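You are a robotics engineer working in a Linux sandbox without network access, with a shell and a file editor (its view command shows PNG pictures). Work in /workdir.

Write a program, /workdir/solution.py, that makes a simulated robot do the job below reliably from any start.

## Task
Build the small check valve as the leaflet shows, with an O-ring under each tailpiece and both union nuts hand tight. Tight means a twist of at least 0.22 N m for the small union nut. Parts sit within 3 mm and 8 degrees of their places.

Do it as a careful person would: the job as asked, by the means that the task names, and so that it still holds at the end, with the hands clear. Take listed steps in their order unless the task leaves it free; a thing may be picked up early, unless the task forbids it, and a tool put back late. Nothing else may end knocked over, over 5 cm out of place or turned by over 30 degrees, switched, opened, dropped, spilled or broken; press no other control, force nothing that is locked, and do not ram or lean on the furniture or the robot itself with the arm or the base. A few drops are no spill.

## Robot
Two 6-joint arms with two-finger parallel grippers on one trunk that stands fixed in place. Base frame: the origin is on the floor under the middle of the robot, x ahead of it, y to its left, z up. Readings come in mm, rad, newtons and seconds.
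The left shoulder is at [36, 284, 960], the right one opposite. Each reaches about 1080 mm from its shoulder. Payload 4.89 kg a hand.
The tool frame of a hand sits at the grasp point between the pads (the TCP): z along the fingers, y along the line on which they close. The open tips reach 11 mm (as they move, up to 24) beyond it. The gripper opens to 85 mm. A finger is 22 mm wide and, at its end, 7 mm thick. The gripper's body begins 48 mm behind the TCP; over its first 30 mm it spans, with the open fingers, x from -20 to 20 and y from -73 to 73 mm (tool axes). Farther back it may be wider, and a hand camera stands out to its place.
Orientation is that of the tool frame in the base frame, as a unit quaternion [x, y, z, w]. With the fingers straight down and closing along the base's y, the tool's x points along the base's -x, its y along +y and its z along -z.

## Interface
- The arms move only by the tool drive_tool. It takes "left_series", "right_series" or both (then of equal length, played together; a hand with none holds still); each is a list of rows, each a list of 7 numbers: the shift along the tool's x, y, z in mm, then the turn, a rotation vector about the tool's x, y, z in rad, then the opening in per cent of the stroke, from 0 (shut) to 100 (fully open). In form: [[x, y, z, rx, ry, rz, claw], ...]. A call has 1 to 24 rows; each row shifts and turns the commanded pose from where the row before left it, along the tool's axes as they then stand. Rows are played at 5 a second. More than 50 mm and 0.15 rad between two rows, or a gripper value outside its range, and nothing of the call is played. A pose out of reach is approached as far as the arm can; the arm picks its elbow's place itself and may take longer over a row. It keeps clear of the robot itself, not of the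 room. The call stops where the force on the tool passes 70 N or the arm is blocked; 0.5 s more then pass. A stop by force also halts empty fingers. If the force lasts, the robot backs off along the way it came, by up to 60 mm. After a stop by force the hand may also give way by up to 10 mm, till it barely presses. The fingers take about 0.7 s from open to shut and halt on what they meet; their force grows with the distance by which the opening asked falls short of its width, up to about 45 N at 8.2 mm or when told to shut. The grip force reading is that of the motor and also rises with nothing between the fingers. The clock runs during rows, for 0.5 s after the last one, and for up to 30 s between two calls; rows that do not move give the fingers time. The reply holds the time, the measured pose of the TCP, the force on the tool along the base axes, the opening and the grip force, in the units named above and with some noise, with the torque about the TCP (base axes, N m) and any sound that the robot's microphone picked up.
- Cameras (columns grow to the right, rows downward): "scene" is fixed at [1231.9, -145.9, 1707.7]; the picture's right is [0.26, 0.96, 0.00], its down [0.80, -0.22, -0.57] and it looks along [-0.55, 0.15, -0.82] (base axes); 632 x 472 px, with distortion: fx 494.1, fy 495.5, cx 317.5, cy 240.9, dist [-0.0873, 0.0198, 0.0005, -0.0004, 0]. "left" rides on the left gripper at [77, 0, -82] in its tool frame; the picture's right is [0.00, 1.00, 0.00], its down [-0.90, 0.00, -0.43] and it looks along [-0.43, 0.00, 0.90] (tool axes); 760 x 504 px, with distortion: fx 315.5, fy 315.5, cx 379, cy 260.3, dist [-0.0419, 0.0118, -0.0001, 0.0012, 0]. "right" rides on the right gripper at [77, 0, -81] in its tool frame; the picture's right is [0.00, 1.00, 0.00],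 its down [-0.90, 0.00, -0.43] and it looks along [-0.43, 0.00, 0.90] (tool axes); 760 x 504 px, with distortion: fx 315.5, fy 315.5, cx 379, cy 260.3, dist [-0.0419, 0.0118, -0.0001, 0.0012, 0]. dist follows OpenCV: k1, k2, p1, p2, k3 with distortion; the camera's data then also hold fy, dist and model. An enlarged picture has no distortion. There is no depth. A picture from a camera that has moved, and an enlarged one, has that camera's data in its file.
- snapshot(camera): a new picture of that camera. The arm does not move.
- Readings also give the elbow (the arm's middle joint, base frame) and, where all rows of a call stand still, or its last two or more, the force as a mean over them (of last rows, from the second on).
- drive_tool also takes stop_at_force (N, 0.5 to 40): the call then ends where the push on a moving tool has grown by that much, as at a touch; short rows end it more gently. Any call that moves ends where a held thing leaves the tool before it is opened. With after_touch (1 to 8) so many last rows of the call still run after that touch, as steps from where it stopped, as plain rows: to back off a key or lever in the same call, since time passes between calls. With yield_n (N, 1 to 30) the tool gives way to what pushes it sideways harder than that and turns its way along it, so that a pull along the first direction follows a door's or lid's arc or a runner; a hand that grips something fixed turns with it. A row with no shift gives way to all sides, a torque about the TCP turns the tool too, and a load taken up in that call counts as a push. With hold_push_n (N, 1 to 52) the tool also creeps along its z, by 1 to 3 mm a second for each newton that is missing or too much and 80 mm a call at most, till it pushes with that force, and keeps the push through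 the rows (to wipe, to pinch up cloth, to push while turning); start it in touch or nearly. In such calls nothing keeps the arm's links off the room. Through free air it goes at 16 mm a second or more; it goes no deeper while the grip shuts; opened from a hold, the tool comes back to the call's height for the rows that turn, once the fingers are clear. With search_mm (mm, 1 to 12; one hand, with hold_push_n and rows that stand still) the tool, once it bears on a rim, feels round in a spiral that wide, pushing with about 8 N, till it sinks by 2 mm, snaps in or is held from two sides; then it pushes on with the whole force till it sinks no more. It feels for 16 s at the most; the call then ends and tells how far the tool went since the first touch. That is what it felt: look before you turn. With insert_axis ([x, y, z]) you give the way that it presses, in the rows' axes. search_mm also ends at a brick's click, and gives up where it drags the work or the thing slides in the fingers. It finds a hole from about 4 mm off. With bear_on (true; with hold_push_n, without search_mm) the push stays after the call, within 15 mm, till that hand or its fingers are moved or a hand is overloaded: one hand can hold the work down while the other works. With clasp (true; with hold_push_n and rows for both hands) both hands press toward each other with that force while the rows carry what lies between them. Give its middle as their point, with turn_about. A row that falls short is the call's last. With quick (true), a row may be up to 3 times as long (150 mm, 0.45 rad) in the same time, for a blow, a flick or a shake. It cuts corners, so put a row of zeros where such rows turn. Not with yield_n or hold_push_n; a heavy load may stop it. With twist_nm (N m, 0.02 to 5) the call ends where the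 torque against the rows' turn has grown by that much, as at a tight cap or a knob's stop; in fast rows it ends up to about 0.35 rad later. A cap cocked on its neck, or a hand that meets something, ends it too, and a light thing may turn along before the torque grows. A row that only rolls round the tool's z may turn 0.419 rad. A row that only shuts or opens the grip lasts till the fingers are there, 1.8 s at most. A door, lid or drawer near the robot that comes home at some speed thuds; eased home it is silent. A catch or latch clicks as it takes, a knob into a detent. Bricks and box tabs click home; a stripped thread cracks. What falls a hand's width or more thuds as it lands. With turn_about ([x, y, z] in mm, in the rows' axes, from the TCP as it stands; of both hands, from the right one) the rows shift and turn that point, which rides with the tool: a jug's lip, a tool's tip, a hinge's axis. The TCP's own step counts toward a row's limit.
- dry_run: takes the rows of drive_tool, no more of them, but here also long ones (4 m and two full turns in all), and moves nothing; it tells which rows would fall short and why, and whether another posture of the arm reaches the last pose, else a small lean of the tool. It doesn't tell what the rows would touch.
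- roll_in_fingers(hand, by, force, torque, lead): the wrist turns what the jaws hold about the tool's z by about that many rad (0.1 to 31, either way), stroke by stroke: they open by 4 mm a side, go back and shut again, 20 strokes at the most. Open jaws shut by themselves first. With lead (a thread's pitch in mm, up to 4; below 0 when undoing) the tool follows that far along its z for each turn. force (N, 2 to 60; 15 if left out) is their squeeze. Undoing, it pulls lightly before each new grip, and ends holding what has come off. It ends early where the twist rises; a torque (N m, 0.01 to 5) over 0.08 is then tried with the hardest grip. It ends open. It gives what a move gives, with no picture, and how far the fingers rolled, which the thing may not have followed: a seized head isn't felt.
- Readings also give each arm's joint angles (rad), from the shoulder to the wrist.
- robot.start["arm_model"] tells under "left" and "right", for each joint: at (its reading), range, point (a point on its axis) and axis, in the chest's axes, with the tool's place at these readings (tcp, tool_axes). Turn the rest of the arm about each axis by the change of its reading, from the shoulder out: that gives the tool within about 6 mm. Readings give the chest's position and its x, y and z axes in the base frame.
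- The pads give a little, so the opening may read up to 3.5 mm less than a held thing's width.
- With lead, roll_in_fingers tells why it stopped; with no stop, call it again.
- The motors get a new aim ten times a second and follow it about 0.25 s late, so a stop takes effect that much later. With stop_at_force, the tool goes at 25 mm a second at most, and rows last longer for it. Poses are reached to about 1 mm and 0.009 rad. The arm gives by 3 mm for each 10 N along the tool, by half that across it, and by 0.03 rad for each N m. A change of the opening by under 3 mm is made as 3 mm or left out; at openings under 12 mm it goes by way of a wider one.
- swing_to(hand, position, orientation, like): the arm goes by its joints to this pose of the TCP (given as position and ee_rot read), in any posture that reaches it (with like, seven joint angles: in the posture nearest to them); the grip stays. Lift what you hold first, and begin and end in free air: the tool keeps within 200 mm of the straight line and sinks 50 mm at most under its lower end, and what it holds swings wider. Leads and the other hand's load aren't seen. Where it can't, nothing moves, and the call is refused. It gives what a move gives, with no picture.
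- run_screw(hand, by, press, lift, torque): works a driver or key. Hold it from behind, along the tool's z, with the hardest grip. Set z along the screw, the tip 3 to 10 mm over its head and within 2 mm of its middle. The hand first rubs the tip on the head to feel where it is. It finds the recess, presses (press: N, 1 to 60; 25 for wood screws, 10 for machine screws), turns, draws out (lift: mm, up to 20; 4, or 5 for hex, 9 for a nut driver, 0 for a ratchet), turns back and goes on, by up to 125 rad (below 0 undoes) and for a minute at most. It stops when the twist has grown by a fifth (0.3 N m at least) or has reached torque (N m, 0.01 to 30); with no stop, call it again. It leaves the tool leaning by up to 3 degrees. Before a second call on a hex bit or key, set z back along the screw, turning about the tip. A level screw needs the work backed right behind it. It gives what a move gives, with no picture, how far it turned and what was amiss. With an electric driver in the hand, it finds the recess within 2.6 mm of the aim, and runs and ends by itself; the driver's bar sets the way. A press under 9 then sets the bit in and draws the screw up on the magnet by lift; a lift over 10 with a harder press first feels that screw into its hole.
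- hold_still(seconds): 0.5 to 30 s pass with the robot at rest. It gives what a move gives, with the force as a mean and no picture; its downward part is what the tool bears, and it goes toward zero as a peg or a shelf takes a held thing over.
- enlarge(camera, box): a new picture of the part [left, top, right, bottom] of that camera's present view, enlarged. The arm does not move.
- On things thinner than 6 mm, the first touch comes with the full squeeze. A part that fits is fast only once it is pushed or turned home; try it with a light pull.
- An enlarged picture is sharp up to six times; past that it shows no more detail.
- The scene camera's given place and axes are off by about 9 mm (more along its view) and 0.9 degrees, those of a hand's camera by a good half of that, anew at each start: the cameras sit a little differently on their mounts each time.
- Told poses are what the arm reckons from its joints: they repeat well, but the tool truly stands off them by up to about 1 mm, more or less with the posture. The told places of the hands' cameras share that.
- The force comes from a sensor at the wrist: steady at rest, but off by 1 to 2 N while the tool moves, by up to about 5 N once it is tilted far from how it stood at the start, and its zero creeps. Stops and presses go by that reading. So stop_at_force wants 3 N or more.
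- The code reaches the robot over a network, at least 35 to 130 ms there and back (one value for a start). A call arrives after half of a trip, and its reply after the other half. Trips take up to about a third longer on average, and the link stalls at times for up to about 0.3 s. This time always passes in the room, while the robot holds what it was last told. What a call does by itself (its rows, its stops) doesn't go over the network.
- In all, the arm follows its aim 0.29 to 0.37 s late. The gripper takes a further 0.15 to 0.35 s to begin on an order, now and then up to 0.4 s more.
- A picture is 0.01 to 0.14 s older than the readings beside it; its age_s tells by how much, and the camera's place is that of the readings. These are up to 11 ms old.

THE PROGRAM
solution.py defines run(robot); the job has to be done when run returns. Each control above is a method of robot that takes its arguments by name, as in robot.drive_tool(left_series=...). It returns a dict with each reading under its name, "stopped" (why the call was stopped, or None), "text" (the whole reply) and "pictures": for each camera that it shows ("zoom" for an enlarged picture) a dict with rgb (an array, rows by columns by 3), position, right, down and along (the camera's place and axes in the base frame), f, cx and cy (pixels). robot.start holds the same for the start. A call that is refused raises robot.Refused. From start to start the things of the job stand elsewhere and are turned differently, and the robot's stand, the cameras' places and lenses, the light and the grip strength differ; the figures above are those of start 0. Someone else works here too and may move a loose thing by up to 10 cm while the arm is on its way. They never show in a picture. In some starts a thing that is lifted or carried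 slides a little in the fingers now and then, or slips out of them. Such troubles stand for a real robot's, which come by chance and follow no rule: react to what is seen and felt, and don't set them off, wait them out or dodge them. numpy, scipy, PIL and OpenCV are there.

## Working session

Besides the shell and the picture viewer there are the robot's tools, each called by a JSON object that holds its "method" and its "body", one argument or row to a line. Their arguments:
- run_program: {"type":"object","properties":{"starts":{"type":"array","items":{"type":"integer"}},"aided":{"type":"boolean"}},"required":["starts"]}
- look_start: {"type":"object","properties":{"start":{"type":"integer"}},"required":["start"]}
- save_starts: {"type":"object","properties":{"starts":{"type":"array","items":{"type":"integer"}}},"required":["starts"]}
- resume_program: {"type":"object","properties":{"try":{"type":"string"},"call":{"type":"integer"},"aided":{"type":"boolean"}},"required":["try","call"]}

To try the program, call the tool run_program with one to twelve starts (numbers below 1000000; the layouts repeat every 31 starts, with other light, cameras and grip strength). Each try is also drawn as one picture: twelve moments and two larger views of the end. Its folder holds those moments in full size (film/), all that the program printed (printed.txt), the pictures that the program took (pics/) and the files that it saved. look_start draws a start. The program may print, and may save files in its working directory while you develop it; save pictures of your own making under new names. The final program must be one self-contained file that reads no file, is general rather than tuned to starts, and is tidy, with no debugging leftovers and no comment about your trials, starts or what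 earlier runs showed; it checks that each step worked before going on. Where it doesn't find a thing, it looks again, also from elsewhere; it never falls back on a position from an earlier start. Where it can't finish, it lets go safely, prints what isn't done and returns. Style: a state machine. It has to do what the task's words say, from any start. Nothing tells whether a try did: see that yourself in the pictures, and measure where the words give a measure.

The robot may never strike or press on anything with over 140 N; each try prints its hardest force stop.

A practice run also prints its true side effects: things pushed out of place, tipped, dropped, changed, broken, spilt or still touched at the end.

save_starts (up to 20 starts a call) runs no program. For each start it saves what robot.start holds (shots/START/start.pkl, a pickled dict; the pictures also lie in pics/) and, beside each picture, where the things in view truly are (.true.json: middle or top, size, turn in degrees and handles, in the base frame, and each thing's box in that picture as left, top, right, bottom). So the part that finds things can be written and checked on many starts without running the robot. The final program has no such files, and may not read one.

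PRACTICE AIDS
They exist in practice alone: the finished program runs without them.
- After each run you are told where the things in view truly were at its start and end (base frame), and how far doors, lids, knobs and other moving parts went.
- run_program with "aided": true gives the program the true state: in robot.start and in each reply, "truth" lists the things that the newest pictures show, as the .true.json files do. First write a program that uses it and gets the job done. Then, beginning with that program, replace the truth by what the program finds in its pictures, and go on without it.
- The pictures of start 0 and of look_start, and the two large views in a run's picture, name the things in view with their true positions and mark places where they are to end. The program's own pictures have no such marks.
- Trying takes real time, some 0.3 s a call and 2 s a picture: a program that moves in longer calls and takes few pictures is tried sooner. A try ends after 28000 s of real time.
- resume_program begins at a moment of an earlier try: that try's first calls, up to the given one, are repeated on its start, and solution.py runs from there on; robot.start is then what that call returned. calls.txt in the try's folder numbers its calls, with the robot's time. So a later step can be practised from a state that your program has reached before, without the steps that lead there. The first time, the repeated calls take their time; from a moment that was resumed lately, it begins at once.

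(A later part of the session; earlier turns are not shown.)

```bash
cd /workdir; cat dev/p6_parts.py dev/p7_hands.py
```

```text
# ---------------------------------------------------------------- the parts of the job

@dataclass(frozen=True, eq=False)
class Kind:
    """A sort of part: how it looks, how it is held and how it goes onto the valve."""
    name: str
    shape: Shape
    merit: float            # of a true sighting in the survey
    share: float            # the least share of its edges that a close look must find
    hold: float             # height on the part at which the pads take it
    depth: float            # how far the fingertips reach past that point
    width: float            # the opening at which the pads meet it
    wide: float             # the opening before and after
    shut: float = 0.0       # the opening asked for to hold it
    wall: float = 0.0       # how far off its axis it is held
    seat: float = 0.0       # height of its foot over the valve's mouth when it is in place
    entry: tuple = ()       # lowest and highest such height at which it may be let go
    press: tuple = ()       # the opening with which it is pressed home, and the forces to try
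    face: tuple = ()        # (radius, height) of a circle on it that shows its colour when it is in place
    ends: tuple = ()        # (radius, height) of the circles on its foot and on its head, the bore first
    afar: Shape = None      # its shape in the survey, if that differs

    @property
    def flat(self):
        return self.shape.height < 6

    def fills(self, opening):
        """Whether fingers that have shut to this opening can be holding the part."""
        return (self.shut or self.width - 2) - 2 < opening < 2 * self.shape.radius + 6


BODY_OUTLINE = [(10.5, 0), (19.8, 0), (19.8, 3), (21, 4.5), (21, 12.5), (19.8, 14), (19.8, 17.5, 0.9),
                (18.3, 17.5, 0.3), (18.3, 22, 0.3), (24, 22, 2), (24, 82, 2), (18.3, 82, 0.3), (18.3, 86.5, 0.3),
                (19.8, 86.5, 0.9), (19.8, 90), (21, 91.5), (21, 99.5), (19.8, 101), (19.8, 104), (15.6, 104),
                (15.6, 21, 0.3), (14.4, 21, 0.3), (14.4, 22), (10.5, 22)]
INLET, OUTLET = ([bore, (16.05, 0), (19.83, 0), (20.27, -0.6)] for bore in ((15.67, -0.65), (10.5, 0)))
INLET_UP = Kind("body", Shape("purple", BODY_OUTLINE, tint=purpleness, clear=True),
                merit=0.45, share=0.2, hold=70, depth=12, width=48.6, wide=64, ends=(OUTLET, INLET))
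OUTLET_UP = replace(INLET_UP, ends=(INLET, OUTLET),
                    shape=Shape("purple", [(r, 104 - z, *fillet) for r, z, *fillet in BODY_OUTLINE[::-1]],
                                tint=purpleness, clear=True))
CAGE = Kind("cage", Shape("grey", band(10.45, 13.92, 0, 5.5), band(6.95, 13.92, 24, 27), band(12.05, 13.92, 45, 50)),
            merit=0.78, share=0.4, hold=44, depth=6, width=28, wide=42, seat=-82, entry=(-35, -20),
            face=(13, 50), ends=([(10.45, 0), (13.92, 0)], [(12.05, 0), (13.92, 0)]),
            afar=Shape("grey", [(10.45, 0), (13.92, 0), (13.92, 50), (12.05, 50)]))
BALL = Kind("ball", Shape("orange", [(0, 0), (11.5, 0, 11.5), (11.5, 23, 11.5), (0, 23)], tint=redness, sphere=True),
            merit=0.72, share=0.5, hold=11.5, depth=3.5, width=23, wide=38, seat=-57.3, entry=(-6.5, 8),
            face=(4, 22.3))
SEAL = Kind("seat seal", Shape("black", band(9.46, 13.92, 0, 5.3, 1.3), tint=darkness),
            merit=0.82, share=0.5, hold=2.65, depth=2.15, width=27.8, wide=38, shut=23.5, seat=-32, entry=(-2, 2),
            face=(11.7, 5.3))
CARRIER = Kind("carrier", Shape("white", [(10.55, 0), (14.3, 0), (15.22, 1.3), (15.22, 26.85), (10.55, 26.85)]),
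               merit=0.93, share=0.55, hold=22, depth=6, width=30.5, wide=44, seat=-26.6, entry=(-14, -7),
               face=(13, 26.85), press=(0, (25, 38, 50)))
O_RING = Kind("O-ring", Shape("black", band(16.7, 19.32, 0, 2.62, 1.31), tint=darkness),
              merit=0.74, share=0.5, hold=1.31, depth=2.6, width=5.5, wide=12, wall=16, seat=-1.5, entry=(0.5, 5),
              face=(18, 1.5), press=(28, (15, 25, 36)))
TAILPIECE = Kind("tailpiece", Shape("white", [(10.5, 0), (20, 0), (20, 4.7), (17, 4.7), (17, 27), (13.9, 27), (13.5, 7),
                                              (10.5, 7)]),
                 merit=0.77, share=0.55, hold=17, depth=7, width=34.6, wide=52, seat=0, entry=(-3, 3),
                 face=(18.6, 4.7))
NUT = Kind("union nut", Shape("white", [(22, 0), (25, 0), (25, 24, 2.4), (17.95, 24), (17.95, 19.2), (22, 19.2)]),
           merit=0.8, share=0.55, hold=13, depth=8, width=51.8, wide=64, seat=-3.7, entry=(-7, -1.5),
           face=(24, 22))
INSIDE, CAPS = [CAGE, BALL, SEAL, CARRIER], [TAILPIECE, NUT]
LEAFLET = INSIDE + 2 * [O_RING, *CAPS]
RING_RADIUS, THREAD_LEAD, NUT_HOME, TIGHT = 18.0, 3.0, -13.7, 0.22


@dataclass(eq=False)
class Thing:
    """A part, or the valve with what is fitted to it. While it is held, its pose is in the tool's frame."""
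    kind: Kind
    pose: Pose = None
    fitted: list = field(default_factory=list)

    @property
    def shape(self):
        return self.kind.shape

    @property
    def figure(self):
        """The kind as which it shows in pictures."""
        return self.kind

    @property
    def hull(self):
        return np.concatenate([self.shape.hull] + [part.points for part in self.fitted])

    @property
    def points(self):
        return self.pose.at(self.hull)

    @property
    def middle(self):
        return self.pose.at(self.shape.middle)

    @property
    def sag(self):
        """How far below the TCP it would hang if it swung round in the fingers."""
        return norm(self.points[:, ::2]).max()

    @property
    def tilt(self):
        return angle_between(self.pose.z, UP)


@functools.cache
def assembly(body, caps):
    """The body with these caps on it, each given as (kind, height of its foot, 1 or -1 for the way it points)."""
    outlines = [[(r, height + way * z, *fillet) for r, z, *fillet in kind.shape.outlines[0][::way]]
                for kind, height, way in caps]
    return replace(body, shape=Shape("white or purple", *body.shape.outlines, *outlines), merit=1.0, share=0.26)


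class Valve(Thing):
    """The body with its parts. Its z points to the end that is being worked on, the mouth."""

    @property
    def figure(self):
        caps = [(part.kind, round(part.pose.p[2], 1), round(part.pose.z[2]))
                for part in self.fitted if part.kind in CAPS]
        return assembly(self.kind, tuple(caps)) if caps else self.kind

    @property
    def mouth(self):
        return self.pose.shifted(self.pose.z * self.shape.height)

    def seat(self, height):
        """The pose, in the valve's frame, of a part whose foot is that far over the mouth."""
        return on_axis((self.shape.height + height) * UP, UP)

    def cap(self):
        """The tailpiece or nut that is uppermost on the mouth, if there is one."""
        return next((part for part in reversed(self.fitted) if part.kind in CAPS and part.pose.z[2] > 0), None)

    def change_ends(self):
        flip = self.shape.flip
        self.kind, self.pose = OUTLET_UP if self.kind is INLET_UP else INLET_UP, self.pose * flip
        for part in self.fitted:
            part.pose = flip * part.pose


class Missing(Setback):
    """A part is not where it was thought to be."""

    def __init__(self, thing):
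        super().__init__(f"no {thing.kind.name} is at {thing.middle.round()}")
        self.kind, self.place = thing.kind, thing.middle


def grasps(kind):
    """Tool poses in the part's frame that take hold of it, each with its lean from the part's axis and its drawback."""
    leans = np.outer((1, -1), (8, 15, 25, 35, 45, 52, 60, 75, 90, 120, 135)).ravel()
    holds = [(1, 0), (0.55, 0), (0.55, 0.2), (1, 0.2), (1, -0.2)]
    for lean, (depth, shift) in itertools.product(np.r_[0, [] if kind.flat else leans] * DEG, holds):
        if shift and (abs(lean) < 40 * DEG or kind is BALL):
            continue
        height = (kind.hold - kind.shape.middle[2]) * np.cos(lean) + shift * kind.shape.height * abs(np.sin(lean))
        for turn in np.arange(24) * 15 * DEG:
            R = rot(UP * turn) @ rot(Y * lean) @ tool_down(0 * UP, 0).R
            point = kind.shape.middle + height * UP + R[:, 2] * (depth * kind.depth - fingertip(kind.width))
            yield abs(lean), 14 * (1 - depth) + 60 * abs(shift), Pose(point, R)


# ---------------------------------------------------------------- looking closely, picking up and putting down

DIRECT_LEAN = 16 * DEG
PINCH_FOOTPRINT = np.mgrid[-12:13:24, -15:16:30, 24:25].reshape(3, -1).T


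def calibrate(bench, arm):
    """Finds how the camera really sits on the hand, from several views of the O-rings. Gives the board's shift."""
    stands, side, seen = bench.board.at(RING_STANDS + STAND_HEIGHT * UP), 1.4 * arm.outward, []

    def shift():
        shifts = [(tool * arm.mount).at(sighting) - stands[index] for tool, sighting, index in seen]
        return np.median(shifts or [0 * UP], 0)

    looks = (0, 25, 330), (-side, 25, 235), (0, 49, 260), (0, -8, 250), (side, 25, 235), (0, 26, 168)
    for azimuth, slant, distance in looks:
        guesses, radius = stands + shift(), 14 if seen else 26
        poses = (arm.aiming(guesses.mean(0), each, slant * DEG, distance) for each in round_about(azimuth, count=4))
        if any(bench.visit(arm, pose, bench.obstacles(arm)) for pose in poses):
            view = arm.look(guesses.mean(0), 58 + radius)
            for index, guess in enumerate(guesses):
                share, ring = locate(O_RING.shape, view, on_axis(guess, UP), radius, range(-28, 29, 7),
                                     firmness=(0.003, 1e3))
                if share > 0.6:
                    seen.append((view.tool, view.camera.local(ring.p), index))

    def mount(x):
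        return CAMERA_MOUNT * Pose(x[:3], rot(x[3:6] / 200))

    def misses(x):
        rings, rows = stands + x[6:].reshape(2, 3), [0.01 * x]
        for tool, sighting, index in seen:
            miss = (tool * mount(x)).local(rings[index]) - sighting
            rows.append(miss - 0.6 * unit(sighting) * (miss @ unit(sighting)))
        return np.concatenate(rows)

    best = least_squares(misses, np.zeros(12), loss="soft_l1", f_scale=0.3)
    if len(seen) < 6 or best.fun[12:].std() > 0.4:
        raise Setback(f"the {arm.side} camera does not see the O-rings well enough")
    arm.mount = mount(best.x)
    return shift()


def two_views(bench, arm, thing, point, radius, slant, distance, bias=0.0):
    """Enlarged pictures of the surroundings of a point on the thing, from two sides."""
    def look_from(azimuths):
        try:
            azimuth = bench.viewpoint(arm, point, azimuths, slant, distance, bias, thing)
        except NoView:
            azimuth = bench.viewpoint(arm, point, azimuths, slant, distance, bias)
        return azimuth, arm.look(point, radius)

    facing = arm.facing(point)
    way = np.sign(wrapped(arm.yaw - facing)) or 1
    taken, view = look_from(round_about(facing + way))
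    others = [azimuth for azimuth in round_about(taken - 2 * way) if abs(wrapped(azimuth - taken)) > 0.6]
    return [view, look_from(others)[1]]


def other_axes(thing):
    """The ways in which a part may lie if the survey has misjudged it."""
    if isinstance(thing, Valve):
        return [thing.pose.R @ axis for axis in leaning(6 * DEG, 6)]
    return [] if thing.kind.flat or thing.kind is BALL else [UP] + leaning(22 * DEG, 6) + leaning(84 * DEG, 16)


def inspect(bench, arm, thing):
    """Measures a loose part from near by, and makes sure of its kind and of which end is which."""
    shape = thing.figure.shape
    views = two_views(bench, arm, thing, thing.middle, shape.size / 2 + 12, 27 * DEG, 230)
    guesses = [thing.pose]
    if 0.1 < thing.tilt < 1:
        guesses.append(thing.pose.turned(turn_onto(thing.pose.z, UP), thing.middle))
    found = [measure(shape, views, guess, 10) for guess in guesses]
    if max(found, key=first)[0] < thing.figure.share + 0.12:
        for axis in other_axes(thing):
            share, pose = measure(shape, views, on_axis(thing.middle - axis * thing.shape.middle[2], axis), 14)
            found.append((0.88 * share, pose))
    if thing.kind in (CARRIER, *CAPS) or (thing.figure is not thing.kind and thing.tilt > 1):
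        share, pose = measure(shape, views, max(found, key=first)[1] * shape.flip, 3)
        found.append((share + 0.08 * round(pose.z[2]), pose))
    share, pose = max(found, key=first)
    if share < thing.figure.share:
        raise Missing(thing)
    thing.pose = pose
    if thing.fitted and thing.tilt > 1:
        turn_to_ball(thing, views)
    bench.add(thing)
    if thing.kind.ends and not thing.fitted:
        tell_ends(bench, arm, thing)


def turn_to_ball(valve, views):
    """Turns the pose of a lying valve round if its ball, which stays on the inlet's side, shows on the other."""
    if len({part.kind for part in valve.fitted}) > 1 and norm(valve.figure.shape.middle - valve.shape.middle) < 3:
        inward = np.arange(3, 18)[:, None] * valve.pose.z * (1 if valve.kind is INLET_UP else -1)
        here, there = (sum(redness(view.colours(view.project(valve.middle + side))).sum() for view in views)
                       for side in (inward, -inward))
        if there > here:
            valve.pose = valve.pose * valve.shape.flip


def tell_ends(bench, arm, thing):
    """Looks into the end that shows best, and turns the pose round if that end has the other one's bore."""
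    toward = 2 * UP - heading(arm.facing(thing.middle))
    ends = thing.pose * Pose(0 * UP, thing.shape.flip.R), thing.pose.shifted(thing.shape.height * thing.pose.z)
    index, lying = int(ends[1].z @ toward > 0), abs(thing.pose.z[2]) < 0.5

    def face(end):
        azimuths = round_about(bearing(-end.z), count=4) if lying else round_about(arm.yaw)
        bench.viewpoint(arm, end.p, azimuths, (40 if lying else 20) * DEG, 210, target=thing)
        return end

    try:
        end = face(ends[index])
    except NoView:
        if not lying:
            raise
        index = 1 - index
        end = face(ends[index])
    view = arm.look(end.p, 28)
    merits = [find_circles([view], circles[:1], end, 3)[0] for circles in thing.kind.ends]
    if max(merits) < 0.5:
        raise Missing(thing)
    if np.argmax(merits) != index:
        thing.pose = thing.pose * thing.shape.flip


def shows_colour(kind, views, pose):
    """The share of the part's upper face that has its colour, if it lay at this pose."""
    radius, height = kind.face
    points = pose.at(np.array([radius * heading(turn) + height * UP for turn in np.arange(48) * np.pi / 24]))
    colours = np.concatenate([view.colours(view.project(points))[view.shows(points)] for view in views])
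    right = abs(warmth(colours)) < 0.2 * colours[:, 1] if kind is CAGE else has_colour(colours, kind.shape.colour)
    if kind.shape.colour in ("grey", "black"):
        right &= (purpleness(colours) < (22 if kind is CAGE else 35)) & ~has_colour(colours, "orange")
    return right.sum() / max(len(right), 12)


def find_at_seat(kind, views, seat):
    """Looks for the part at and about its seat. Gives its pose, or None, and whether that is in place.

    What goes inside may still hang high or aslant: the carrier only comes flush once all under it is home.
    """
    if kind.flat and shows_colour(kind, views, seat) > (0.8 if kind is O_RING else 0.95):
        return seat, True
    shape, astray = kind.shape, []
    slack, coloured = (6, 0.8) if kind is NUT else (3.3, 0.6)
    heights, rise, tilt = ((0, 8, 16), 19, 28 * DEG) if kind in INSIDE else ((0, -5, -10), 3, 8 * DEG)
    level = [(seat.shifted(height * UP), 6) for height in heights]
    askew = [(seat.shifted(2 * UP).turned(turn_onto(UP, axis), seat.p), 6) for axis in leaning(18 * DEG, 8)]
    for guesses in (level, askew + [(seat.shifted(UP), 18)]):
        for share, pose in sorted((measure(shape, views, *guess) for guess in guesses), key=first, reverse=True):
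            if share > 0.75 * kind.share and shows_colour(kind, views, pose) > coloured:
                miss = pose.at(shape.middle) - seat.at(shape.middle)
                near = norm(miss[:2]) < slack and miss[2] < rise and angle_between(pose.z, UP) < tilt
                if near and kind is not O_RING:
                    return pose, True
                astray.append((share, pose))
    return max(astray, key=first, default=(0, None))[1], False


def sees_thread(arm, mouth):
    """Whether the near side of the thread under the standing valve's mouth shows where it should."""
    view = arm.look(mouth, 40)
    turns = bearing(view.camera.p - mouth) + np.linspace(-1, 1, 21)
    points = mouth + [20.5 * heading(turn) - depth * UP for turn in turns for depth in range(3, 16, 3)]
    return has_colour(view.colours(view.project(points)), "purple").mean() > 0.4


def stand_off(tool, thing, width):
    """How far back from its hold the hand is well clear of the part."""
    return fingertip(width) - tool.local(thing.points)[:, 2].min() + 22


def upright_frame(bench, thing):
    """The part's frame, turned about its axis to line up with the board or, if the part leans, with the slope."""
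    return Pose(thing.pose.p, axes_from(thing.pose.z, bench.board.R[:, 0] if abs(thing.pose.z[2]) > 0.998 else UP))


def plan_pinch(bench, arm, ring):
    """The best hold on a ring's wall. Where the wall stands free, a leaning hand reaches farther past it."""
    kind, frame, tip = ring.kind, upright_frame(bench, ring), fingertip(ring.kind.wide)
    obstacles, under = dots(bench.points([ring])), np.r_[bench.points([ring]), bench.ledges()]
    facing, options = heading(arm.facing(ring.middle)), []
    for step, lean in itertools.product(range(24), vec(0, 10, -10) * DEG):
        R = frame.R @ rot(UP * step * 15 * DEG) @ rot(X * np.pi * (frame.z[2] > 0))
        tool = Pose(ring.middle + kind.wall * R[:, 1], R @ rot(X * lean))
        tool = tool.shifted(-tip * tool.z)
        x, y, z = tool.local(under).T
        swept = (abs(x) < 12.5) & (abs(y) < kind.wide / 2 + 7)
        depth = min(kind.depth, (z[swept] - tip).min(initial=9), bench.hand_headroom(tool, kind.wide))
        tilt = angle_between(tool.z, -UP) / DEG
        if depth > -0.5 and tilt < 60:
            cost = 12 * (kind.depth - depth) + 0.2 * (abs(lean) / DEG + tilt) + 2 * tool.R[:, 0] @ facing
            straddles = np.ptp(bench.floor(tool.at(PINCH_FOOTPRINT))) > 0 and bench.hand_headroom(tool, kind.wide) < 4
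            cost += 30 * (step % 2) + 15 * (straddles + bench.tried(tool))
            options.append((cost, abs(lean), tool.shifted(depth * tool.z)))
    for cost, lean, tool in sorted(options, key=first):
        if bench.access(arm, tool.shifted(-6 * tool.z), kind.wide, 25, obstacles) > 2:
            return cost, lean, tool
    return np.inf, None, None


def plan_grasp(bench, arm, thing):
    """The best hold that this arm can take: along the part's axis if it can, with room. Gives (cost, lean, pose)."""
    if thing.kind.wall:
        return plan_pinch(bench, arm, thing)
    kind, frame, own, foot = thing.kind, upright_frame(bench, thing), dots(thing.points), thing.hull[:, 2].min()
    obstacles, fitted = dots(bench.points([thing])), own[len(thing.shape.hull):]
    facing, options = heading(arm.facing(thing.middle)), []
    for lean, drawback, grasp in grasps(kind):
        tool = frame * grasp
        tilt = angle_between(tool.z, -UP) / DEG
        askew = 40 * abs(tool.R[2, 1])
        lowest = min(grasp.at(hand_corners(kind.width))[:, 2].min(), grasp.at(-242 * UP)[2] - 75)
        awkward = 50 * (lowest < foot + 1 and not kind.flat) + 2 * max(0, tilt - 40)
        if tilt < 75:
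            options.append((lean / DEG + drawback + awkward + askew + 2 * tool.R[:, 0] @ facing, lean, tool))
    best = (np.inf, None, None)
    for cost, lean, tool in sorted(options, key=first):
        if cost >= best[0]:
            break
        grounded = bench.hand_headroom(tool, kind.width) < 1.2 and not kind.flat
        if grounded or hand_gap(tool, kind.wide, own) < 1.5 or hand_gap(tool, kind.width - 5, fitted) < 0:
            continue
        back = stand_off(tool, thing, kind.wide)
        room = bench.access(arm, tool, kind.wide, back, obstacles)
        if room > 2:
            blind = hidden(thing.middle, tool.at(arm.mount.p - back * UP), obstacles[:, :3])
            best = min(best, (cost + 2.5 * max(0, 14 - room) + 6 * (blind + bench.tried(tool)), lean, tool), key=first)
    return best


def sight(arm, kind, guess, standing=False):
    """The pose of a part between or just before the fingers, or None if it does not show there.

    Unless it is standing, it may have slid or swung round in a hand.
    """
    shape, slack = kind.shape, max(0, kind.shape.height / 2 - 30)
    near = guess.at(shape.middle + UP * np.clip((guess.local(arm.pose.p) - shape.middle)[2], -slack, slack))
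    view = arm.look(near, min(shape.size / 2 + 8, 48))
    least = 0.8 if kind.flat else min(0.4, kind.share)
    tilts = np.kron(vec(0.2, -0.2, 0.4, -0.4)[:, None], (X, Y)) if kind.flat else (0.2 * Y, -0.2 * Y)
    share, pose = locate(shape, view, guess, 7, firmness=(0.03, 1e3 if standing else 0.03))
    if not standing and (share < max(0.5, least + 0.1) or norm(pose.at(shape.middle) - guess.at(shape.middle)) > 1.5):
        guesses = (guess.turned(rot(arm.pose.R @ tilt), near) for tilt in (0 * Y, *tilts))
        other_share, other = max((locate(shape, view, each, 11, (-8, 0, 8)) for each in guesses), key=first)
        if other_share > share + 0.09:
            share, pose = other_share, other
    return on_axis(pose.p, pose.z) if share > least else None


def measure_hold(arm):
    """Measures how the part sits in the fingers, the valve only if it is held by a cap. Tells whether it is there."""
    thing = arm.held
    if isinstance(thing, Valve):
        seen = thing.cap() and thing.pose.z[2] < -0.7 and sight(arm, thing.figure, arm.pose * thing.pose)
        if seen:
            thing.pose = arm.pose.inverse() * seen
        return True
    squash = np.diag([1, min(1, arm.width / thing.kind.width) if thing.kind.shut else 1, 1])
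    seen = sight(arm, thing.kind, arm.pose * thing.pose.turned(squash, thing.middle))
    if seen:
        thing.pose = arm.pose.inverse() * seen
    return bool(seen)


def check_hold(arm):
    """Makes sure that the part is still in the fingers, and how it sits there."""
    kind = arm.held.kind
    gripped = kind.fills(arm.width)
    if not (gripped and measure_hold(arm)):
        if kind.shut or not gripped:
            arm.held = None
        raise Setback(f"the {kind.name} does not sit properly in the fingers")


def take_hold(bench, arm, thing, shut):
    """Shuts the fingers on the part at its known place."""
    arm.grip(shut)
    if not thing.kind.fills(arm.width):
        raise Setback(f"the fingers have not caught the {thing.kind.name}")
    bench.things = [each for each in bench.things if each is not thing]
    arm.held, thing.pose = thing, arm.pose.inverse() * thing.pose


def hand_over(giver, taker):
    """Shuts the taker's fingers on what the giver holds, so that the giver may let go."""
    thing = giver.held
    taker.grip(0)
    if not thing.kind.fills(taker.width):
        raise Setback(f"the {taker.side} hand has no hold of the {thing.kind.name}")
    giver.held, taker.held, thing.pose = None, thing, taker.pose.inverse() * giver.pose * thing.pose


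def pick(bench, arm, thing):
    """Picks up a part that has just been measured. Gives the lean of the hold."""
    kind, shape = thing.kind, thing.figure.shape
    _, lean, tool = plan_grasp(bench, arm, thing)
    if tool is None:
        raise Setback(f"the {arm.side} hand cannot get at the {kind.name}")
    bench.holds.append(tool)
    back = stand_off(tool, thing, kind.wide)
    bench.travel(arm, tool.shifted(-back * tool.z))
    arm.rest(1)
    view = arm.look(thing.middle, shape.size / 2 + 8)
    share, seen = locate(shape, view, thing.pose, 4, firmness=(1, 10))
    gone = share < 0.5 * kind.share or norm(seen.at(thing.shape.middle) - thing.middle) > 3 + shape.size / 25
    if gone and not hidden(thing.middle, view.camera.p, bench.points([thing])):
        raise Setback(f"the {kind.name} is no longer at {thing.middle.round()}")
    arm.move(tool.shifted((16 - back) * tool.z), speed=60, exact=True)
    on_ledge = kind.wall and not lean and fingertip(kind.wide) - tool.local(thing.middle)[2] < 1.8
    grounded = on_ledge or (kind.flat and bench.hand_headroom(tool, kind.wide) < 2)
    deeper = 3 if grounded else 1 if kind.wall else 0
    touched = arm.feel(tool.shifted(deeper * tool.z), 10 if deeper else 20, 3 if kind.flat else 7)
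    if touched and (tool.p - arm.pose.p) @ tool.z > 2.5:
        raise Setback(f"the fingers met something on their way to the {kind.name}")
    if grounded and kind.wall:
        arm.push(15, 4)
        arm.opening = kind.shut
        arm.push(15, 7)
        arm.ease(15)
    elif touched and not kind.wall:
        arm.move(arm.pose.shifted(-0.4 * tool.z))
    take_hold(bench, arm, thing, kind.shut)
    arm.move(arm.pose.shifted(35 * UP), speed=60)
    check_hold(arm)
    return lean


def resting_places(bench, thing):
    """Flat places on the board, the roomiest and handiest first; the valve prefers the mat."""
    places = bench.board.at(np.mgrid[-190:191:10, -70:71:10, 0:1].reshape(3, -1).T)
    places = places[bench.level(places, max(thing.shape.radius + 3, 24))]
    others = np.concatenate([bench.clutter] + [each.points for each in bench.things])
    on_mat = bench.floor(places) > bench.board.p[2]
    room = (cdist(places[:, :2], others[:, :2]) - 0.4 * (others[:, 2] - bench.board.p[2])).min(1, initial=80)
    left, right = (norm((places - arm.chain.base)[:, :2]) - Arm.REACH + 20 for arm in bench.arms)
    needed = left if isinstance(thing, Valve) else np.minimum(left, right)
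    merit = room - 0.4 * (np.maximum(left, 0) + np.maximum(right, 0)) - 200 * (needed > 12)
    merit += 25 * on_mat * isinstance(thing, Valve) - 0.02 * norm(places - bench.board.p)
    chosen = []
    for index in np.argsort(-merit):
        if all(norm(places[index] - place) > 18 for place in chosen):
            chosen.append(places[index])
    return chosen[:25]


def plan_rest(bench, arm):
    """The tool's pose that stands the held part on a free place, or else lays it there."""
    thing, obstacles = arm.held, bench.obstacles(arm)
    places, least_headroom = resting_places(bench, thing), -8 if thing.kind in (BALL, SEAL, O_RING) else 1
    for pitches, wanted in itertools.product(((0,), (np.pi / 2, -np.pi / 2)), (12, 4)):
        for place, pitch in itertools.product(places, pitches):
            for yaw in round_about(arm.facing(place) + np.pi * (pitch > 0)):
                tool = arm.placing(0 * UP, yaw, pitch)
                tool = tool.shifted(place - tool.at(thing.middle))
                tool = tool.shifted(UP * (0.2 - bench.headroom(tool.at(thing.points))))
                if tool.z[2] > -0.2 or bench.hand_headroom(tool, arm.width) < least_headroom:
                    continue
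                back = stand_off(Pose(0 * UP, np.eye(3)), thing, thing.kind.wide)
                if (sphere_gap(dots(tool.at(thing.points[::3])), obstacles) > wanted
                        and bench.access(arm, tool, thing.kind.wide, back, obstacles) > wanted):
                    return tool
    raise Setback(f"there is no place to put the {thing.kind.name} down")


def let_go(arm):
    """Opens the fingers and draws them back off the part. Gives the part."""
    thing, arm.held = arm.held, None
    thing.pose = arm.pose * thing.pose
    arm.grip(thing.kind.wide)
    arm.move(arm.pose.shifted(-stand_off(arm.pose, thing, arm.width) * arm.pose.z), speed=80)
    return thing


def shed_ring(arm):
    """Opens the fingers. The ring may cling to the inner one, which comes back over its place till it slides off."""
    ring, place = arm.held, arm.pose * arm.held.pose
    gripped = ring.kind.fills(arm.width)
    arm.move(arm.pose.shifted(UP * (1.2 if gripped else 4)))
    aside = (ring.kind.wide - (arm.width if gripped else ring.kind.width)) / 2 * Y
    arm.grip(ring.kind.wide)
    arm.move(arm.pose.shifted(arm.pose.R @ aside + 2 * UP), speed=8, exact=True)
    for _ in range(6):
        clinging, view = arm.pose * ring.pose.shifted(-aside), arm.look(place.p, 38)
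        share, seen = max((locate(ring.shape, view, guess, 6) for guess in (place, clinging)), key=first)
        wall = seen.local(clinging.p + RING_RADIUS * unit(np.cross(np.cross(clinging.z, arm.pose.R[:, 1]), clinging.z)))
        if share < 0.7 or np.hypot(norm(wall[:2]) - RING_RADIUS, wall[2]) > 2:
            return
        arm.rest(48)


def put_down(bench, arm):
    """Sets the held part down, allowing for how it has shifted or swung round in the fingers on the way."""
    tool, planned = plan_rest(bench, arm), arm.held.pose
    above = UP * max(20, arm.held.sag + 5 - bench.headroom(tool.p[None]))
    bench.travel(arm, tool.shifted(above + 5 * UP))
    measure_hold(arm)
    R = turn_onto(arm.held.pose.z, planned.z)
    tool = tool * Pose(planned.p - R @ arm.held.pose.p, R)
    arm.move(tool.shifted(above))
    arm.feel(tool.shifted(-8 * UP), 10, 4)
    bench.add(let_go(arm))


def free_hand(bench, arm):
    """Puts down whatever the hand holds, at worst right where it is; else opens the hand and backs away."""
    if arm.held and arm.held.kind.fills(arm.width):
        arm.follow([arm.pose.shifted(35 * UP)], 60)
        try:
            put_down(bench, arm)
        except Setback:
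            arm.feel(arm.pose.shifted(-400 * UP), 25, 5)
    if not arm.parked:
        arm.held = None
        arm.grip(arm.width + 14)
        arm.follow([arm.pose.shifted(-60 * arm.pose.z)], 80)
    for _ in range(3):
        try:
            return bench.park(arm)
        except Setback:
            arm.follow([arm.pose.shifted(70 * UP)], 80)
```

```bash
cd /workdir; cat dev/xlib.py; cat dev/ed.py; cat dev/p4_bench.py
```

```text
# ======== development hooks (not part of the final program)
import pickle, time, os, sys, io
from PIL import Image
np.set_printoptions(precision=2, suppress=True, linewidth=170)
NAMES={'clear valve body':'body','grey ball cage':'cage','orange check ball':'ball','thick seat seal':'seat seal','white seat carrier':'carrier','thin o-ring':'O-ring','small tailpiece':'tailpiece','small union nut':'union nut'}
KINDS={k:v for k,v in globals().items() if isinstance(v,Kind)}
SHAPES={id(v.shape):k for k,v in KINDS.items()}
_G=globals()
_A=assembly; FIG={}
def kname(o): return next(k for k,v in KINDS.items() if v is o)
def assembly(body,caps):
    o=_A(body,caps); SHAPES[id(o.shape)]='FIG'; FIG[id(o.shape)]=(kname(body),[(kname(k),float(h),w) for k,h,w in caps]); return o
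class _P(pickle.Pickler):
    def persistent_id(s,o):
        if isinstance(o,Kind): return ('g',next(k for k,v in KINDS.items() if v is o))
        if isinstance(o,Shape) and id(o) in FIG: return ('f',FIG[id(o)])
        if isinstance(o,Shape): return ('s',SHAPES[id(o)])
        if isinstance(o,State): return ('e',o.name)
        if isinstance(o,type) and _G.get(o.__name__) is o and o.__module__==Pose.__module__: return ('g',o.__name__)
        if isinstance(o,Count): return ('r',0)
        if isinstance(o,Missing): return ('m',(s.persistent_id(o.kind)[1],o.place.tolist()))
class _U(pickle.Unpickler):
    robot=None
    def persistent_load(s,p):
        if p[0]=='f': return assembly(_G[p[1][0]],tuple((_G[k],h,w) for k,h,w in p[1][1])).shape
        if p[0]=='m':
            m=Missing.__new__(Missing); m.kind,m.place=_G[p[1][0]],vec(*p[1][1]); return m
        return {'g':lambda n:_G[n],'s':lambda n:_G[n].shape,'e':lambda n:State[n],'r':lambda n:s.robot}[p[0]](p[1])
def store(path,o):
    with open(path,'wb') as f: _P(f).dump(o)
def fetch(path,robot=None):
    u=_U(open(path,'rb')); u.robot=robot; return u.load()
def overlay(view,*pairs):
    im=(255*(view.rgb/255.)**.75).astype('uint8')
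    for shape,pose in pairs:
        for u in view.outline(shape,pose,60)[1]: cv2.circle(im,tuple(int(x) for x in np.round(u*16)),20,(0,255,0),-1,cv2.LINE_AA,4)
    return im
def tile(ims,cols,w,path='/tmp/a.png'):
    h=int(w*ims[0].shape[0]/ims[0].shape[1]); out=np.zeros((h*((len(ims)+cols-1)//cols),w*cols,3),'uint8')
    for i,m in enumerate(ims): out[i//cols*h:(i//cols+1)*h,i%cols*w:(i%cols+1)*w]=cv2.resize(m,(w,h),interpolation=cv2.INTER_AREA)
    Image.fromarray(out).save(path)
def view(run,n):
    d=fetch('%s/w%03d.pkl'%(run,n)); d['picture']['rgb']=np.array(Image.open(io.BytesIO(d['picture']['rgb'])))
    v=View(**d); v.n=n; return v
def tilt(p): return np.degrees(p.z[:2]).round(1) if p.z[2]>.8 else p.z.round(2)
class Count:
    def __init__(s,r,n=0): s.r=r; s.n=n; s.start=r.start; s.Refused=r.Refused; s.t=0; s.truth=[]; s.views=0
    def __getattr__(s,k):
        f=getattr(s.r,k)
        def g(**kw):
            s.n+=1; r=f(**kw); s.t=r.get('t',s.t); s.truth=r.get('truth',s.truth)
            if (r.get('stopped') and 'changed by as much' not in r['stopped']) or r.get('heard'): log('   !!',(r.get('stopped') or '')[:70],r.get('heard') or '')
            return r
        return g
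ROBOT=[None]
def log(*a):
    with open('log.txt','a') as f: print(ROBOT[0].n,'%.0fs'%ROBOT[0].t,*a,file=f)
def true_of(shape,pose):
    if id(shape) in FIG: shape=INLET_UP.shape
    name=KINDS[SHAPES[id(shape)]].name; c=pose.at(shape.middle)
    T=[(norm(vec(*t['centre'])-c),t) for t in ROBOT[0].truth if NAMES.get(t['name'])==name]
    if not T: return ''
    t=min(T,key=first)[1]; return 'true-est %s t%d'%((vec(*t['centre'])-c).round(1),t['tilt'])
def hook():
    V=View.__init__
    def init(s,picture,tool,mount,width,white):
        V(s,picture,tool,mount,width,white); s.args=dict(picture=picture,tool=tool,mount=mount,width=width,white=white)
    View.__init__=init
    L=Arm.look
    def look(s,*a):
        v=L(s,*a); ROBOT[0].views+=1; v.n=ROBOT[0].views; b=io.BytesIO(); Image.fromarray(v.rgb).save(b,'PNG',compress_level=1)
        store('w%03d.pkl'%v.n,dict(v.args,picture=dict({k:x for k,x in v.args['picture'].items() if k in('f','fy','cx','cy','dist')},rgb=b.getvalue()))); return v
    Arm.look=look
    def record(name,views,args,out):
        with open('rec.pkl','ab') as f: _P(f).dump(dict(name=name,by=sys._getframe(2).f_code.co_name if '<' not in sys._getframe(2).f_code.co_name else sys._getframe(3).f_code.co_name,views=[v.n for v in views],args=args,out=out,truth=[t for t in ROBOT[0].truth if t['name'] in NAMES]))
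    M,Lo,F,PG=measure,locate,find_circles,plan_grasp
    def measure_(shape,views,guess,radius):
        o=M(shape,views,guess,radius); record('measure',views,(shape,guess,radius),o)
        log('  measure',SHAPES[id(shape)],[v.n for v in views],'%.2f'%o[0],o[1].p.round(1),'d',(o[1].at(shape.middle)-guess.at(shape.middle)).round(1),tilt(o[1]),true_of(shape,o[1])); return o
    def locate_(shape,v,pose,radius,*a,**k):
        o=Lo(shape,v,pose,radius,*a,**k); by=sys._getframe(1).f_code.co_name
        by='shed' if by=='<genexpr>' and sys._getframe(2).f_code.co_name=='shed_ring' else by
        if by in('pick','sight','shed'):
            record('locate',[v],(shape,pose,radius),o); h=v.tool.inverse()*o[1]
            log('  '+by,SHAPES[id(shape)],v.n,'%.2f'%o[0],'d(tool)',((o[1].at(shape.middle)-pose.at(shape.middle))@v.tool.R).round(1),np.degrees(h.z[:2]).round(1),'w',v.width,true_of(shape,o[1]))
        return o
    def circles_(views,circles,frame,span):
        o=F(views,circles,frame,span); record('circles',views,(circles,frame,span),o)
        log('  circles',circles[0][0],[v.n for v in views],'%.2f'%o[0],o[1].p.round(1),'d',(o[1].p-frame.p).round(1)[:2]); return o
    def plan_(bench,arm,thing):
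        t=time.time(); o=PG(bench,arm,thing)
        if sys._getframe(1).f_code.co_name=='pick' and o[2]: log('  grasp',arm.side,'cost %.0f lean %.0f tilt %.0f'%(o[0],o[1]/DEG,angle_between(o[2].z,-UP)/DEG),'%.1fs'%(time.time()-t))
        return o
    _G.update(measure=measure_,locate=locate_,find_circles=circles_,plan_grasp=plan_)
    Fe=Arm.feel
    def feel(s,pose,*a):
        o=Fe(s,pose,*a); log('  feel',sys._getframe(1).f_code.co_name,o,'short',(s.pose.p-pose.p).round(1),'at',s.pose.p.round(1),'w',s.width); return o
    Arm.feel=feel
    R=Arm.roll
    def roll(s,*a,**k):
        o=R(s,*a,**k)
        if sys._getframe(1).f_code.co_name=='turn_nut':
            j=sys._getframe(1).f_locals['self']; log('  twist',s.moment,j.holder.moment,'q6 %.2f'%s.q[5],s._read('force'),s.width,[(t['name'][-4:],t['yaw']) for t in ROBOT[0].truth if t['name'] in('clear valve body','small union nut') and t['centre'][2]>900])
        return o
    Arm.roll=roll
    Fo,Gr=Arm.follow,Arm.grip
    def ringlog(s,what):
        f=sys._getframe(2); by=[f.f_code.co_name,f.f_back.f_code.co_name]
        B=[t for t in ROBOT[0].truth if t['name']=='clear valve body']; T=[t for t in ROBOT[0].truth if t['name']=='thin o-ring']
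        if B and T and ('shed_ring' in by or 'centre' in by):
            b=vec(*B[0]['centre'])+52*UP; t=min(T,key=lambda t:norm(vec(*t['centre'])-b)); R=axes_from(-UP,s.pose.R[:,0])
            log('  ring',what,((vec(*t['centre'])-b)@R).round(1),'t',t['tilt'],'tip',((s.pose.at(fingertip(s.width)*UP)-b)@R).round(1),'F',s.force[2],'bt',B[0]['tilt'])
    def follow(s,*a,**k): o=Fo(s,*a,**k); ringlog(s,'moved'); return o
    def grip(s,*a): Gr(s,*a); ringlog(s,'grip')
    Arm.follow,Arm.grip=follow,grip
    I=Job.identify
    def identify(s,survey):
        o=I(s,survey)
        log('  survey',' | '.join('%s %s t%d'%(t.kind.name[-5:],t.middle.round().astype(int),t.tilt/DEG) for t in o)); return o
    Job.identify=identify
RESUME=None
def run(robot):
    hook(); ROBOT[0]=r=Count(robot); import builtins
    _G['print']=lambda *a,**k:(builtins.print(*a,**k),'file' in k or log('PRINT',*a))
    if RESUME and robot.start['t']>1:
        job,state,r.n,r.views=min((fetch(p,r) for p in RESUME),key=lambda j:abs(j[0].worker.readings['t']-robot.start['t'])); job.worker.readings.update(robot.start); job.__dict__.setdefault('nudges',0)
    else: job,state=Job(r),State.CALIBRATE
    while state is not State.DONE:
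        store('job%04d.pkl'%r.n,(job,state,r.n,r.views)); log('==',state.name,job.todo[0].name if job.todo else '')
        try: state=job.step(state)
        except Exception:
            import traceback; log(traceback.format_exc()); print(traceback.format_exc()[-600:]); return
        if state is State.RECOVER: log('SETBACK')
    log('end',len(job.todo))
def sub(path,old,new,count=1):
    path='/workdir/dev/'+path if not path.startswith('/') else path
    import glob; path=glob.glob(path+'*')[0] if not path.endswith('.py') else path
    s=open(path).read(); assert old in s,(path,old); open(path,'w').write(s.replace(old,new,count))


# ---------------------------------------------------------------- the bench, and ways through the air above it

BOARD_HALF, MAT_HALF = vec(280, 95), vec(60, 75)
BOARD_THICKNESS, MAT_THICKNESS, STAND_HEIGHT = 10.0, 1.4, 9.0
RING_STANDS, SEAL_STAND, BALL_REST = vec((-235, -40, 0), (-235, 45, 0)), vec(95, -50, 0), vec(-95, -50, 0)
SAMPLE = on_axis((-150, 234, 21), heading(-24 * DEG))       # the ready-built valve that lies by the leaflet
HAND_SPHERES = np.array([(0, -40, -10, 30), (0, 40, -10, 30), (0, -40, -65, 42), (0, 40, -65, 42),
                         (78, 0, -97, 34), (0, 0, -110, 58)], float)
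BOX_CORNERS = np.array(list(itertools.product((0, 1), repeat=3)))


def hand_corners(width):
    return hand_boxes(width)[:, BOX_CORNERS, (0, 1, 2)].reshape(-1, 3)


def box_gap(boxes, points):
    """Each point's distance from the nearest box; negative inside."""
    beyond = np.maximum(boxes[:, 0] - points[:, None], points[:, None] - boxes[:, 1])
    return (norm(np.maximum(beyond, 0)) + np.minimum(beyond.max(-1), 0)).min(1)


def hand_gap(tool, width, spheres):
    """How far the hand stays from these spheres, up to 40 mm."""
    local = tool.local(spheres[:, :3])
    near = (abs(local - (22, 0, -62)) - spheres[:, 3:] < (117, 118, 128)).all(1)
    return (box_gap(hand_boxes(width), local[near]) - spheres[near, 3]).min(initial=40)


def sphere_gap(these, those):
    return (cdist(these[:, :3], those[:, :3]) - these[:, 3:] - those[:, 3]).min(initial=40)


def dots(points):
    return np.c_[points, np.zeros(len(points))]


def hidden(point, eye, others):
    """Whether any of the other points stands between the eye and the point."""
    along = (others - point) @ unit(eye - point)
    return np.any((along > 25) & (norm(others - point) ** 2 - along ** 2 < 15 ** 2))


class Bench:
    """What is known of the work place: the board, the parts on and beside it, and the rest of the clutter."""
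    LEAFLET_SIDE = np.array([[(-430, 310, -50), (900, 900, 100)], [(-430, 380, -50), (70, 900, 190)],
                             [(-430, 445, -50), (70, 900, 280)], [(330, 310, -50), (900, 900, 280)]], float)
    STAND = np.array([22 * heading(turn) + STAND_HEIGHT * UP for turn in np.arange(16) * np.pi / 8])
    CROSS = np.array([(x, y, STAND_HEIGHT + 3 * (abs(y) > 20)) for x in range(-8, 9, 2) for y in range(-24, 25, 2)
                      if min(abs(x), abs(y)) <= 4])
    SAMPLE_HULL = SAMPLE.at([(31 if abs(z) < 78 else 21) * heading(turn) + z * UP
                             for z in range(-95, 96, 10) for turn in np.arange(16) * np.pi / 8])

    def __init__(self, board, arms):
        self.board, self.arms = board, arms
        self.things, self.holds = [], []
        unknown = np.mgrid[-330:400:25, -150:300:25, 115:116].reshape(3, -1).T
        self.clutter = self.board.at(unknown[norm((unknown - RING_STANDS.mean(0))[:, :2]) > 110])

    def floor(self, points, margin=0.0):
        """Height of the mat, the board or the table under the points."""
        across = abs(self.board.local(points)[..., :2]) - margin
        on_mat, on_board = (across < MAT_HALF).all(-1), (across < BOARD_HALF).all(-1)
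        return self.board.p[2] + MAT_THICKNESS * on_mat - BOARD_THICKNESS * ~on_board

    def level(self, points, radius):
        """Whether a foot of this radius stands flat on the board or the mat at each of the points."""
        fixtures = np.vstack([RING_STANDS, SEAL_STAND, BALL_REST])
        free = norm((self.board.local(points)[..., None, :] - fixtures)[..., :2]) > radius + vec(26, 26, 26, 14)
        inner, outer = self.floor(points, -radius), self.floor(points, radius)
        return free.all(-1) & (inner == outer) & (inner >= self.board.p[2])

    def headroom(self, points):
        return (points[:, 2] - self.floor(points, 2)).min()

    def hand_headroom(self, tool, width):
        return self.headroom(tool.at(hand_corners(width)))

    def points(self, without=()):
        stands = self.board.at(np.vstack([RING_STANDS, SEAL_STAND])[:, None] + self.STAND).reshape(-1, 3)
        fixed = [self.clutter, self.board.at(self.SAMPLE_HULL)]
        if not any(thing.kind.flat for thing in without):
            fixed += [stands, self.board.at(BALL_REST + 0.4 * self.STAND)]
        return np.concatenate(fixed + [thing.points for thing in self.things if thing not in without])

    def ledges(self):
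        """Points of the raised faces on which an O-ring can lie: its cross-shaped stand and the valve's mouth."""
        face = [r * heading(turn) for r in (11, 15, 19) for turn in np.arange(32) * np.pi / 16]
        mouths = [thing.mouth.at(face) for thing in self.things if isinstance(thing, Valve)]
        return np.concatenate([*self.board.at(RING_STANDS[:, None] + self.CROSS), *mouths])

    def add(self, thing):
        """Takes note of a part's new place; what the survey saw there was that part."""
        self.things = [thing] + [each for each in self.things if each is not thing]
        gaps = cdist(self.clutter, np.vstack([thing.points, thing.middle])).min(1)
        neighbours = KDTree(self.clutter[gaps > 13]).query_ball_point(self.clutter, 15, return_length=True)
        self.clutter = self.clutter[gaps > np.where(neighbours > 6, 13, 30)]

    def tried(self, tool):
        """How often a hold like this one has been taken; to take it again means that it did not work."""
        return sum(norm(tool.p - each.p) < 12 and np.trace(tool.R.T @ each.R) > 2.5 for each in self.holds)

    def other(self, arm):
        return next(each for each in self.arms if each is not arm)

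    def obstacles(self, arm, without=()):
        """All that this arm has to keep clear of, as spheres."""
        other = self.other(arm)
        tool, links = other.spheres(other.q)
        load = tool.at(other.held.points) if other.held else np.zeros((0, 3))
        hand = np.c_[tool.at(HAND_SPHERES[:, :3]), HAND_SPHERES[:, 3]]
        return np.concatenate([dots(self.points(without)), links, hand, dots(load)])

    def arm_gap(self, arm, q, obstacles):
        """How far the arm's links stay from everything, and its hand from the leaflet's side of the table."""
        tool, links = arm.spheres(q)
        whole = np.r_[links, np.c_[tool.at(HAND_SPHERES[:, :3]), HAND_SPHERES[:, 3]]]
        return min(sphere_gap(links, obstacles), self.headroom(links[:, :3] - links[:, 3:] * UP),
                   (box_gap(self.LEAFLET_SIDE, self.board.local(whole[:, :3])) - whole[:, 3]).min())

    def room(self, arm, q, obstacles):
        """How far the arm, its hand and its load stay from everything at these joint angles, up to 40 mm."""
        tool = arm.chain.forward(q)[0]
        gaps = [hand_gap(tool, arm.spread, obstacles), self.hand_headroom(tool, arm.spread),
                self.arm_gap(arm, q, obstacles)]
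        if arm.held:
            load = tool.at(arm.held.points[::3])
            near = norm(obstacles[:, :3] - load.mean(0)) - obstacles[:, 3] < 130
            gaps += [self.headroom(load), sphere_gap(dots(load), obstacles[near])]
        return min(gaps)

    def access(self, arm, tool, width, back, obstacles):
        """How much room the hand has at this pose and on its way there from that far back; none if out of reach."""
        q = arm.chain.reach(tool)
        ends = tool.shifted(-back * tool.z), tool.shifted(40 * UP)
        if q is None or abs(q[5]) > 2.8 or any(arm.chain.solve(end, q) is None for end in ends):
            return 0.0
        on_the_way = (hand_gap(tool.shifted(-share * back * tool.z), width, obstacles) for share in (0, 0.5, 1))
        return min(self.arm_gap(arm, q, obstacles) - 1, *on_the_way)

    def clearing_lift(self, arm, q):
        """The turn of the shoulder that lifts the hand above the tallest part, wherever that may stand.

        A load only clears the loose parts: if it slips out, it should not fall far.
        """
        tool = arm.chain.forward(q)[0]
        lowest = tool.p[2] - max(fingertip(arm.spread), arm.held.sag if arm.held else 0)
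        things = [thing for thing in self.things if not (arm.held and isinstance(thing, Valve))]
        tallest = max((thing.points[:, 2].max() for thing in things), default=0)
        return max(0, tallest + 10 - lowest) / norm((tool.p - arm.chain.base)[:2])

    def travel(self, arm, pose, q=None):
        """Swings the arm to the pose, lifting it from the shoulder as far as the way needs."""
        start, goal = arm.q, arm.chain.reach(pose) if q is None else q
        if goal is None:
            raise Setback(f"the {arm.side} arm cannot reach {pose.p.round()}")
        obstacles = self.obstacles(arm)
        wanted = min(20, self.room(arm, start, obstacles) - 2, self.room(arm, goal, obstacles) - 2)
        far = norm((pose.p - arm.pose.p)[:2]) > 90
        best, least_lifts = (-np.inf, None), far * vec(*(self.clearing_lift(arm, end) for end in (start, goal)))
        for lifts in least_lifts + sorted(itertools.product((0, 0.05, 0.1, 0.2, 0.35), repeat=2), key=sum):
            route = [start] + [end - (0, lift, 0, 0, 0, 0) for end, lift in zip((start, goal), lifts) if lift] + [goal]
            least = wanted
            for step in joint_steps(route, 0.04):
                least = min(least, self.room(arm, step, obstacles))
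                if least <= best[0]:
                    break
            best = max(best, (least, route), key=first)
            if best[0] >= wanted:
                break
        if best[0] < min(wanted, 3):
            raise Setback(f"the {arm.side} arm has no free way to {pose.p.round()}")
        arm.swing(best[1])

    def visit(self, arm, pose, obstacles):
        """Comes to rest at the pose if it is in reach and has room. Tells whether it has."""
        q = arm.chain.reach(pose)
        if q is None or self.room(arm, q, obstacles) <= 14:
            return False
        self.travel(arm, pose, q)
        arm.rest(1)
        return True

    def viewpoint(self, arm, point, azimuths, slant, distance, bias=0.0, target=None):
        """Moves the camera to a free place that sees the point, as near as may be to the first wish.

        Gives the azimuth taken.
        """
        obstacles = self.obstacles(arm)
        choices = itertools.product(enumerate(azimuths), (0, -12, 12, 25, 37), (1, 1.3))
        for (_, azimuth), more, farther in sorted(choices, key=lambda c: c[0][0] + abs(c[1]) / 2 + 20 * c[2]):
            pose = arm.aiming(point, azimuth, slant + more * DEG, distance * farther, bias)
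            blind = target and hidden(point, (pose * arm.mount).p, self.points([target]))
            if not blind and self.visit(arm, pose, obstacles):
                return azimuth
        raise NoView(f"the {arm.side} camera has no place from which to see {point.round()}")

    def park(self, arm):
        """Takes the arm up and out to its own side."""
        if not arm.parked:
            self.travel(arm, arm.chain.forward(arm.home)[0], arm.home)

    def make_way_for(self, arm):
        self.park(self.other(arm))


def round_about(azimuth, step=20 * DEG, count=9):
    """Azimuths in the order of their distance from the given one."""
    return [azimuth + step * k for k in sorted(range(1 - count, count + 1), key=abs)]


def find_board(views):
    """The plywood board's top face, known by its colour round the dark mat. The robot stands at its -x or -y side."""
    grid = np.dstack(np.meshgrid(np.arange(0, 1400, 5.0), np.arange(-700, 700, 5.0)))
    around = np.dstack(np.meshgrid(*2 * [np.arange(-68, 69)])) * 5.0
    stencils, found = {}, []
    for yaw in np.arange(-112, 68, 3) * DEG:
        local = abs(around @ rot(UP * yaw)[:2, :2])
        board, mat, border = ((local < half).all(-1) for half in (BOARD_HALF, MAT_HALF, BOARD_HALF + 30))
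        stencils[yaw] = ((2.0 * (board & ~mat) - border) / border.sum()).astype(np.float32)
    for height in range(730, 820, 10):
        points = np.dstack([grid, np.full(grid.shape[:2], height)])
        wood = np.zeros(grid.shape[:2], np.float32)
        for view in views:
            red, green, blue = np.moveaxis(view.colours(view.project(points)), -1, 0)
            warm = np.clip(((np.minimum(red, 1.3 * green) - blue) / (red + blue + 20) - 0.15) * 12, -1, 1)
            wood += warm * view.shows(points) / len(views)
        for yaw, stencil in stencils.items():
            _, merit, _, (column, row) = cv2.minMaxLoc(cv2.matchTemplate(wood, stencil, cv2.TM_CCORR))
            found.append((merit, Pose(points[row + 68, column + 68], rot(UP * yaw))))
    return max(found, key=first)
```

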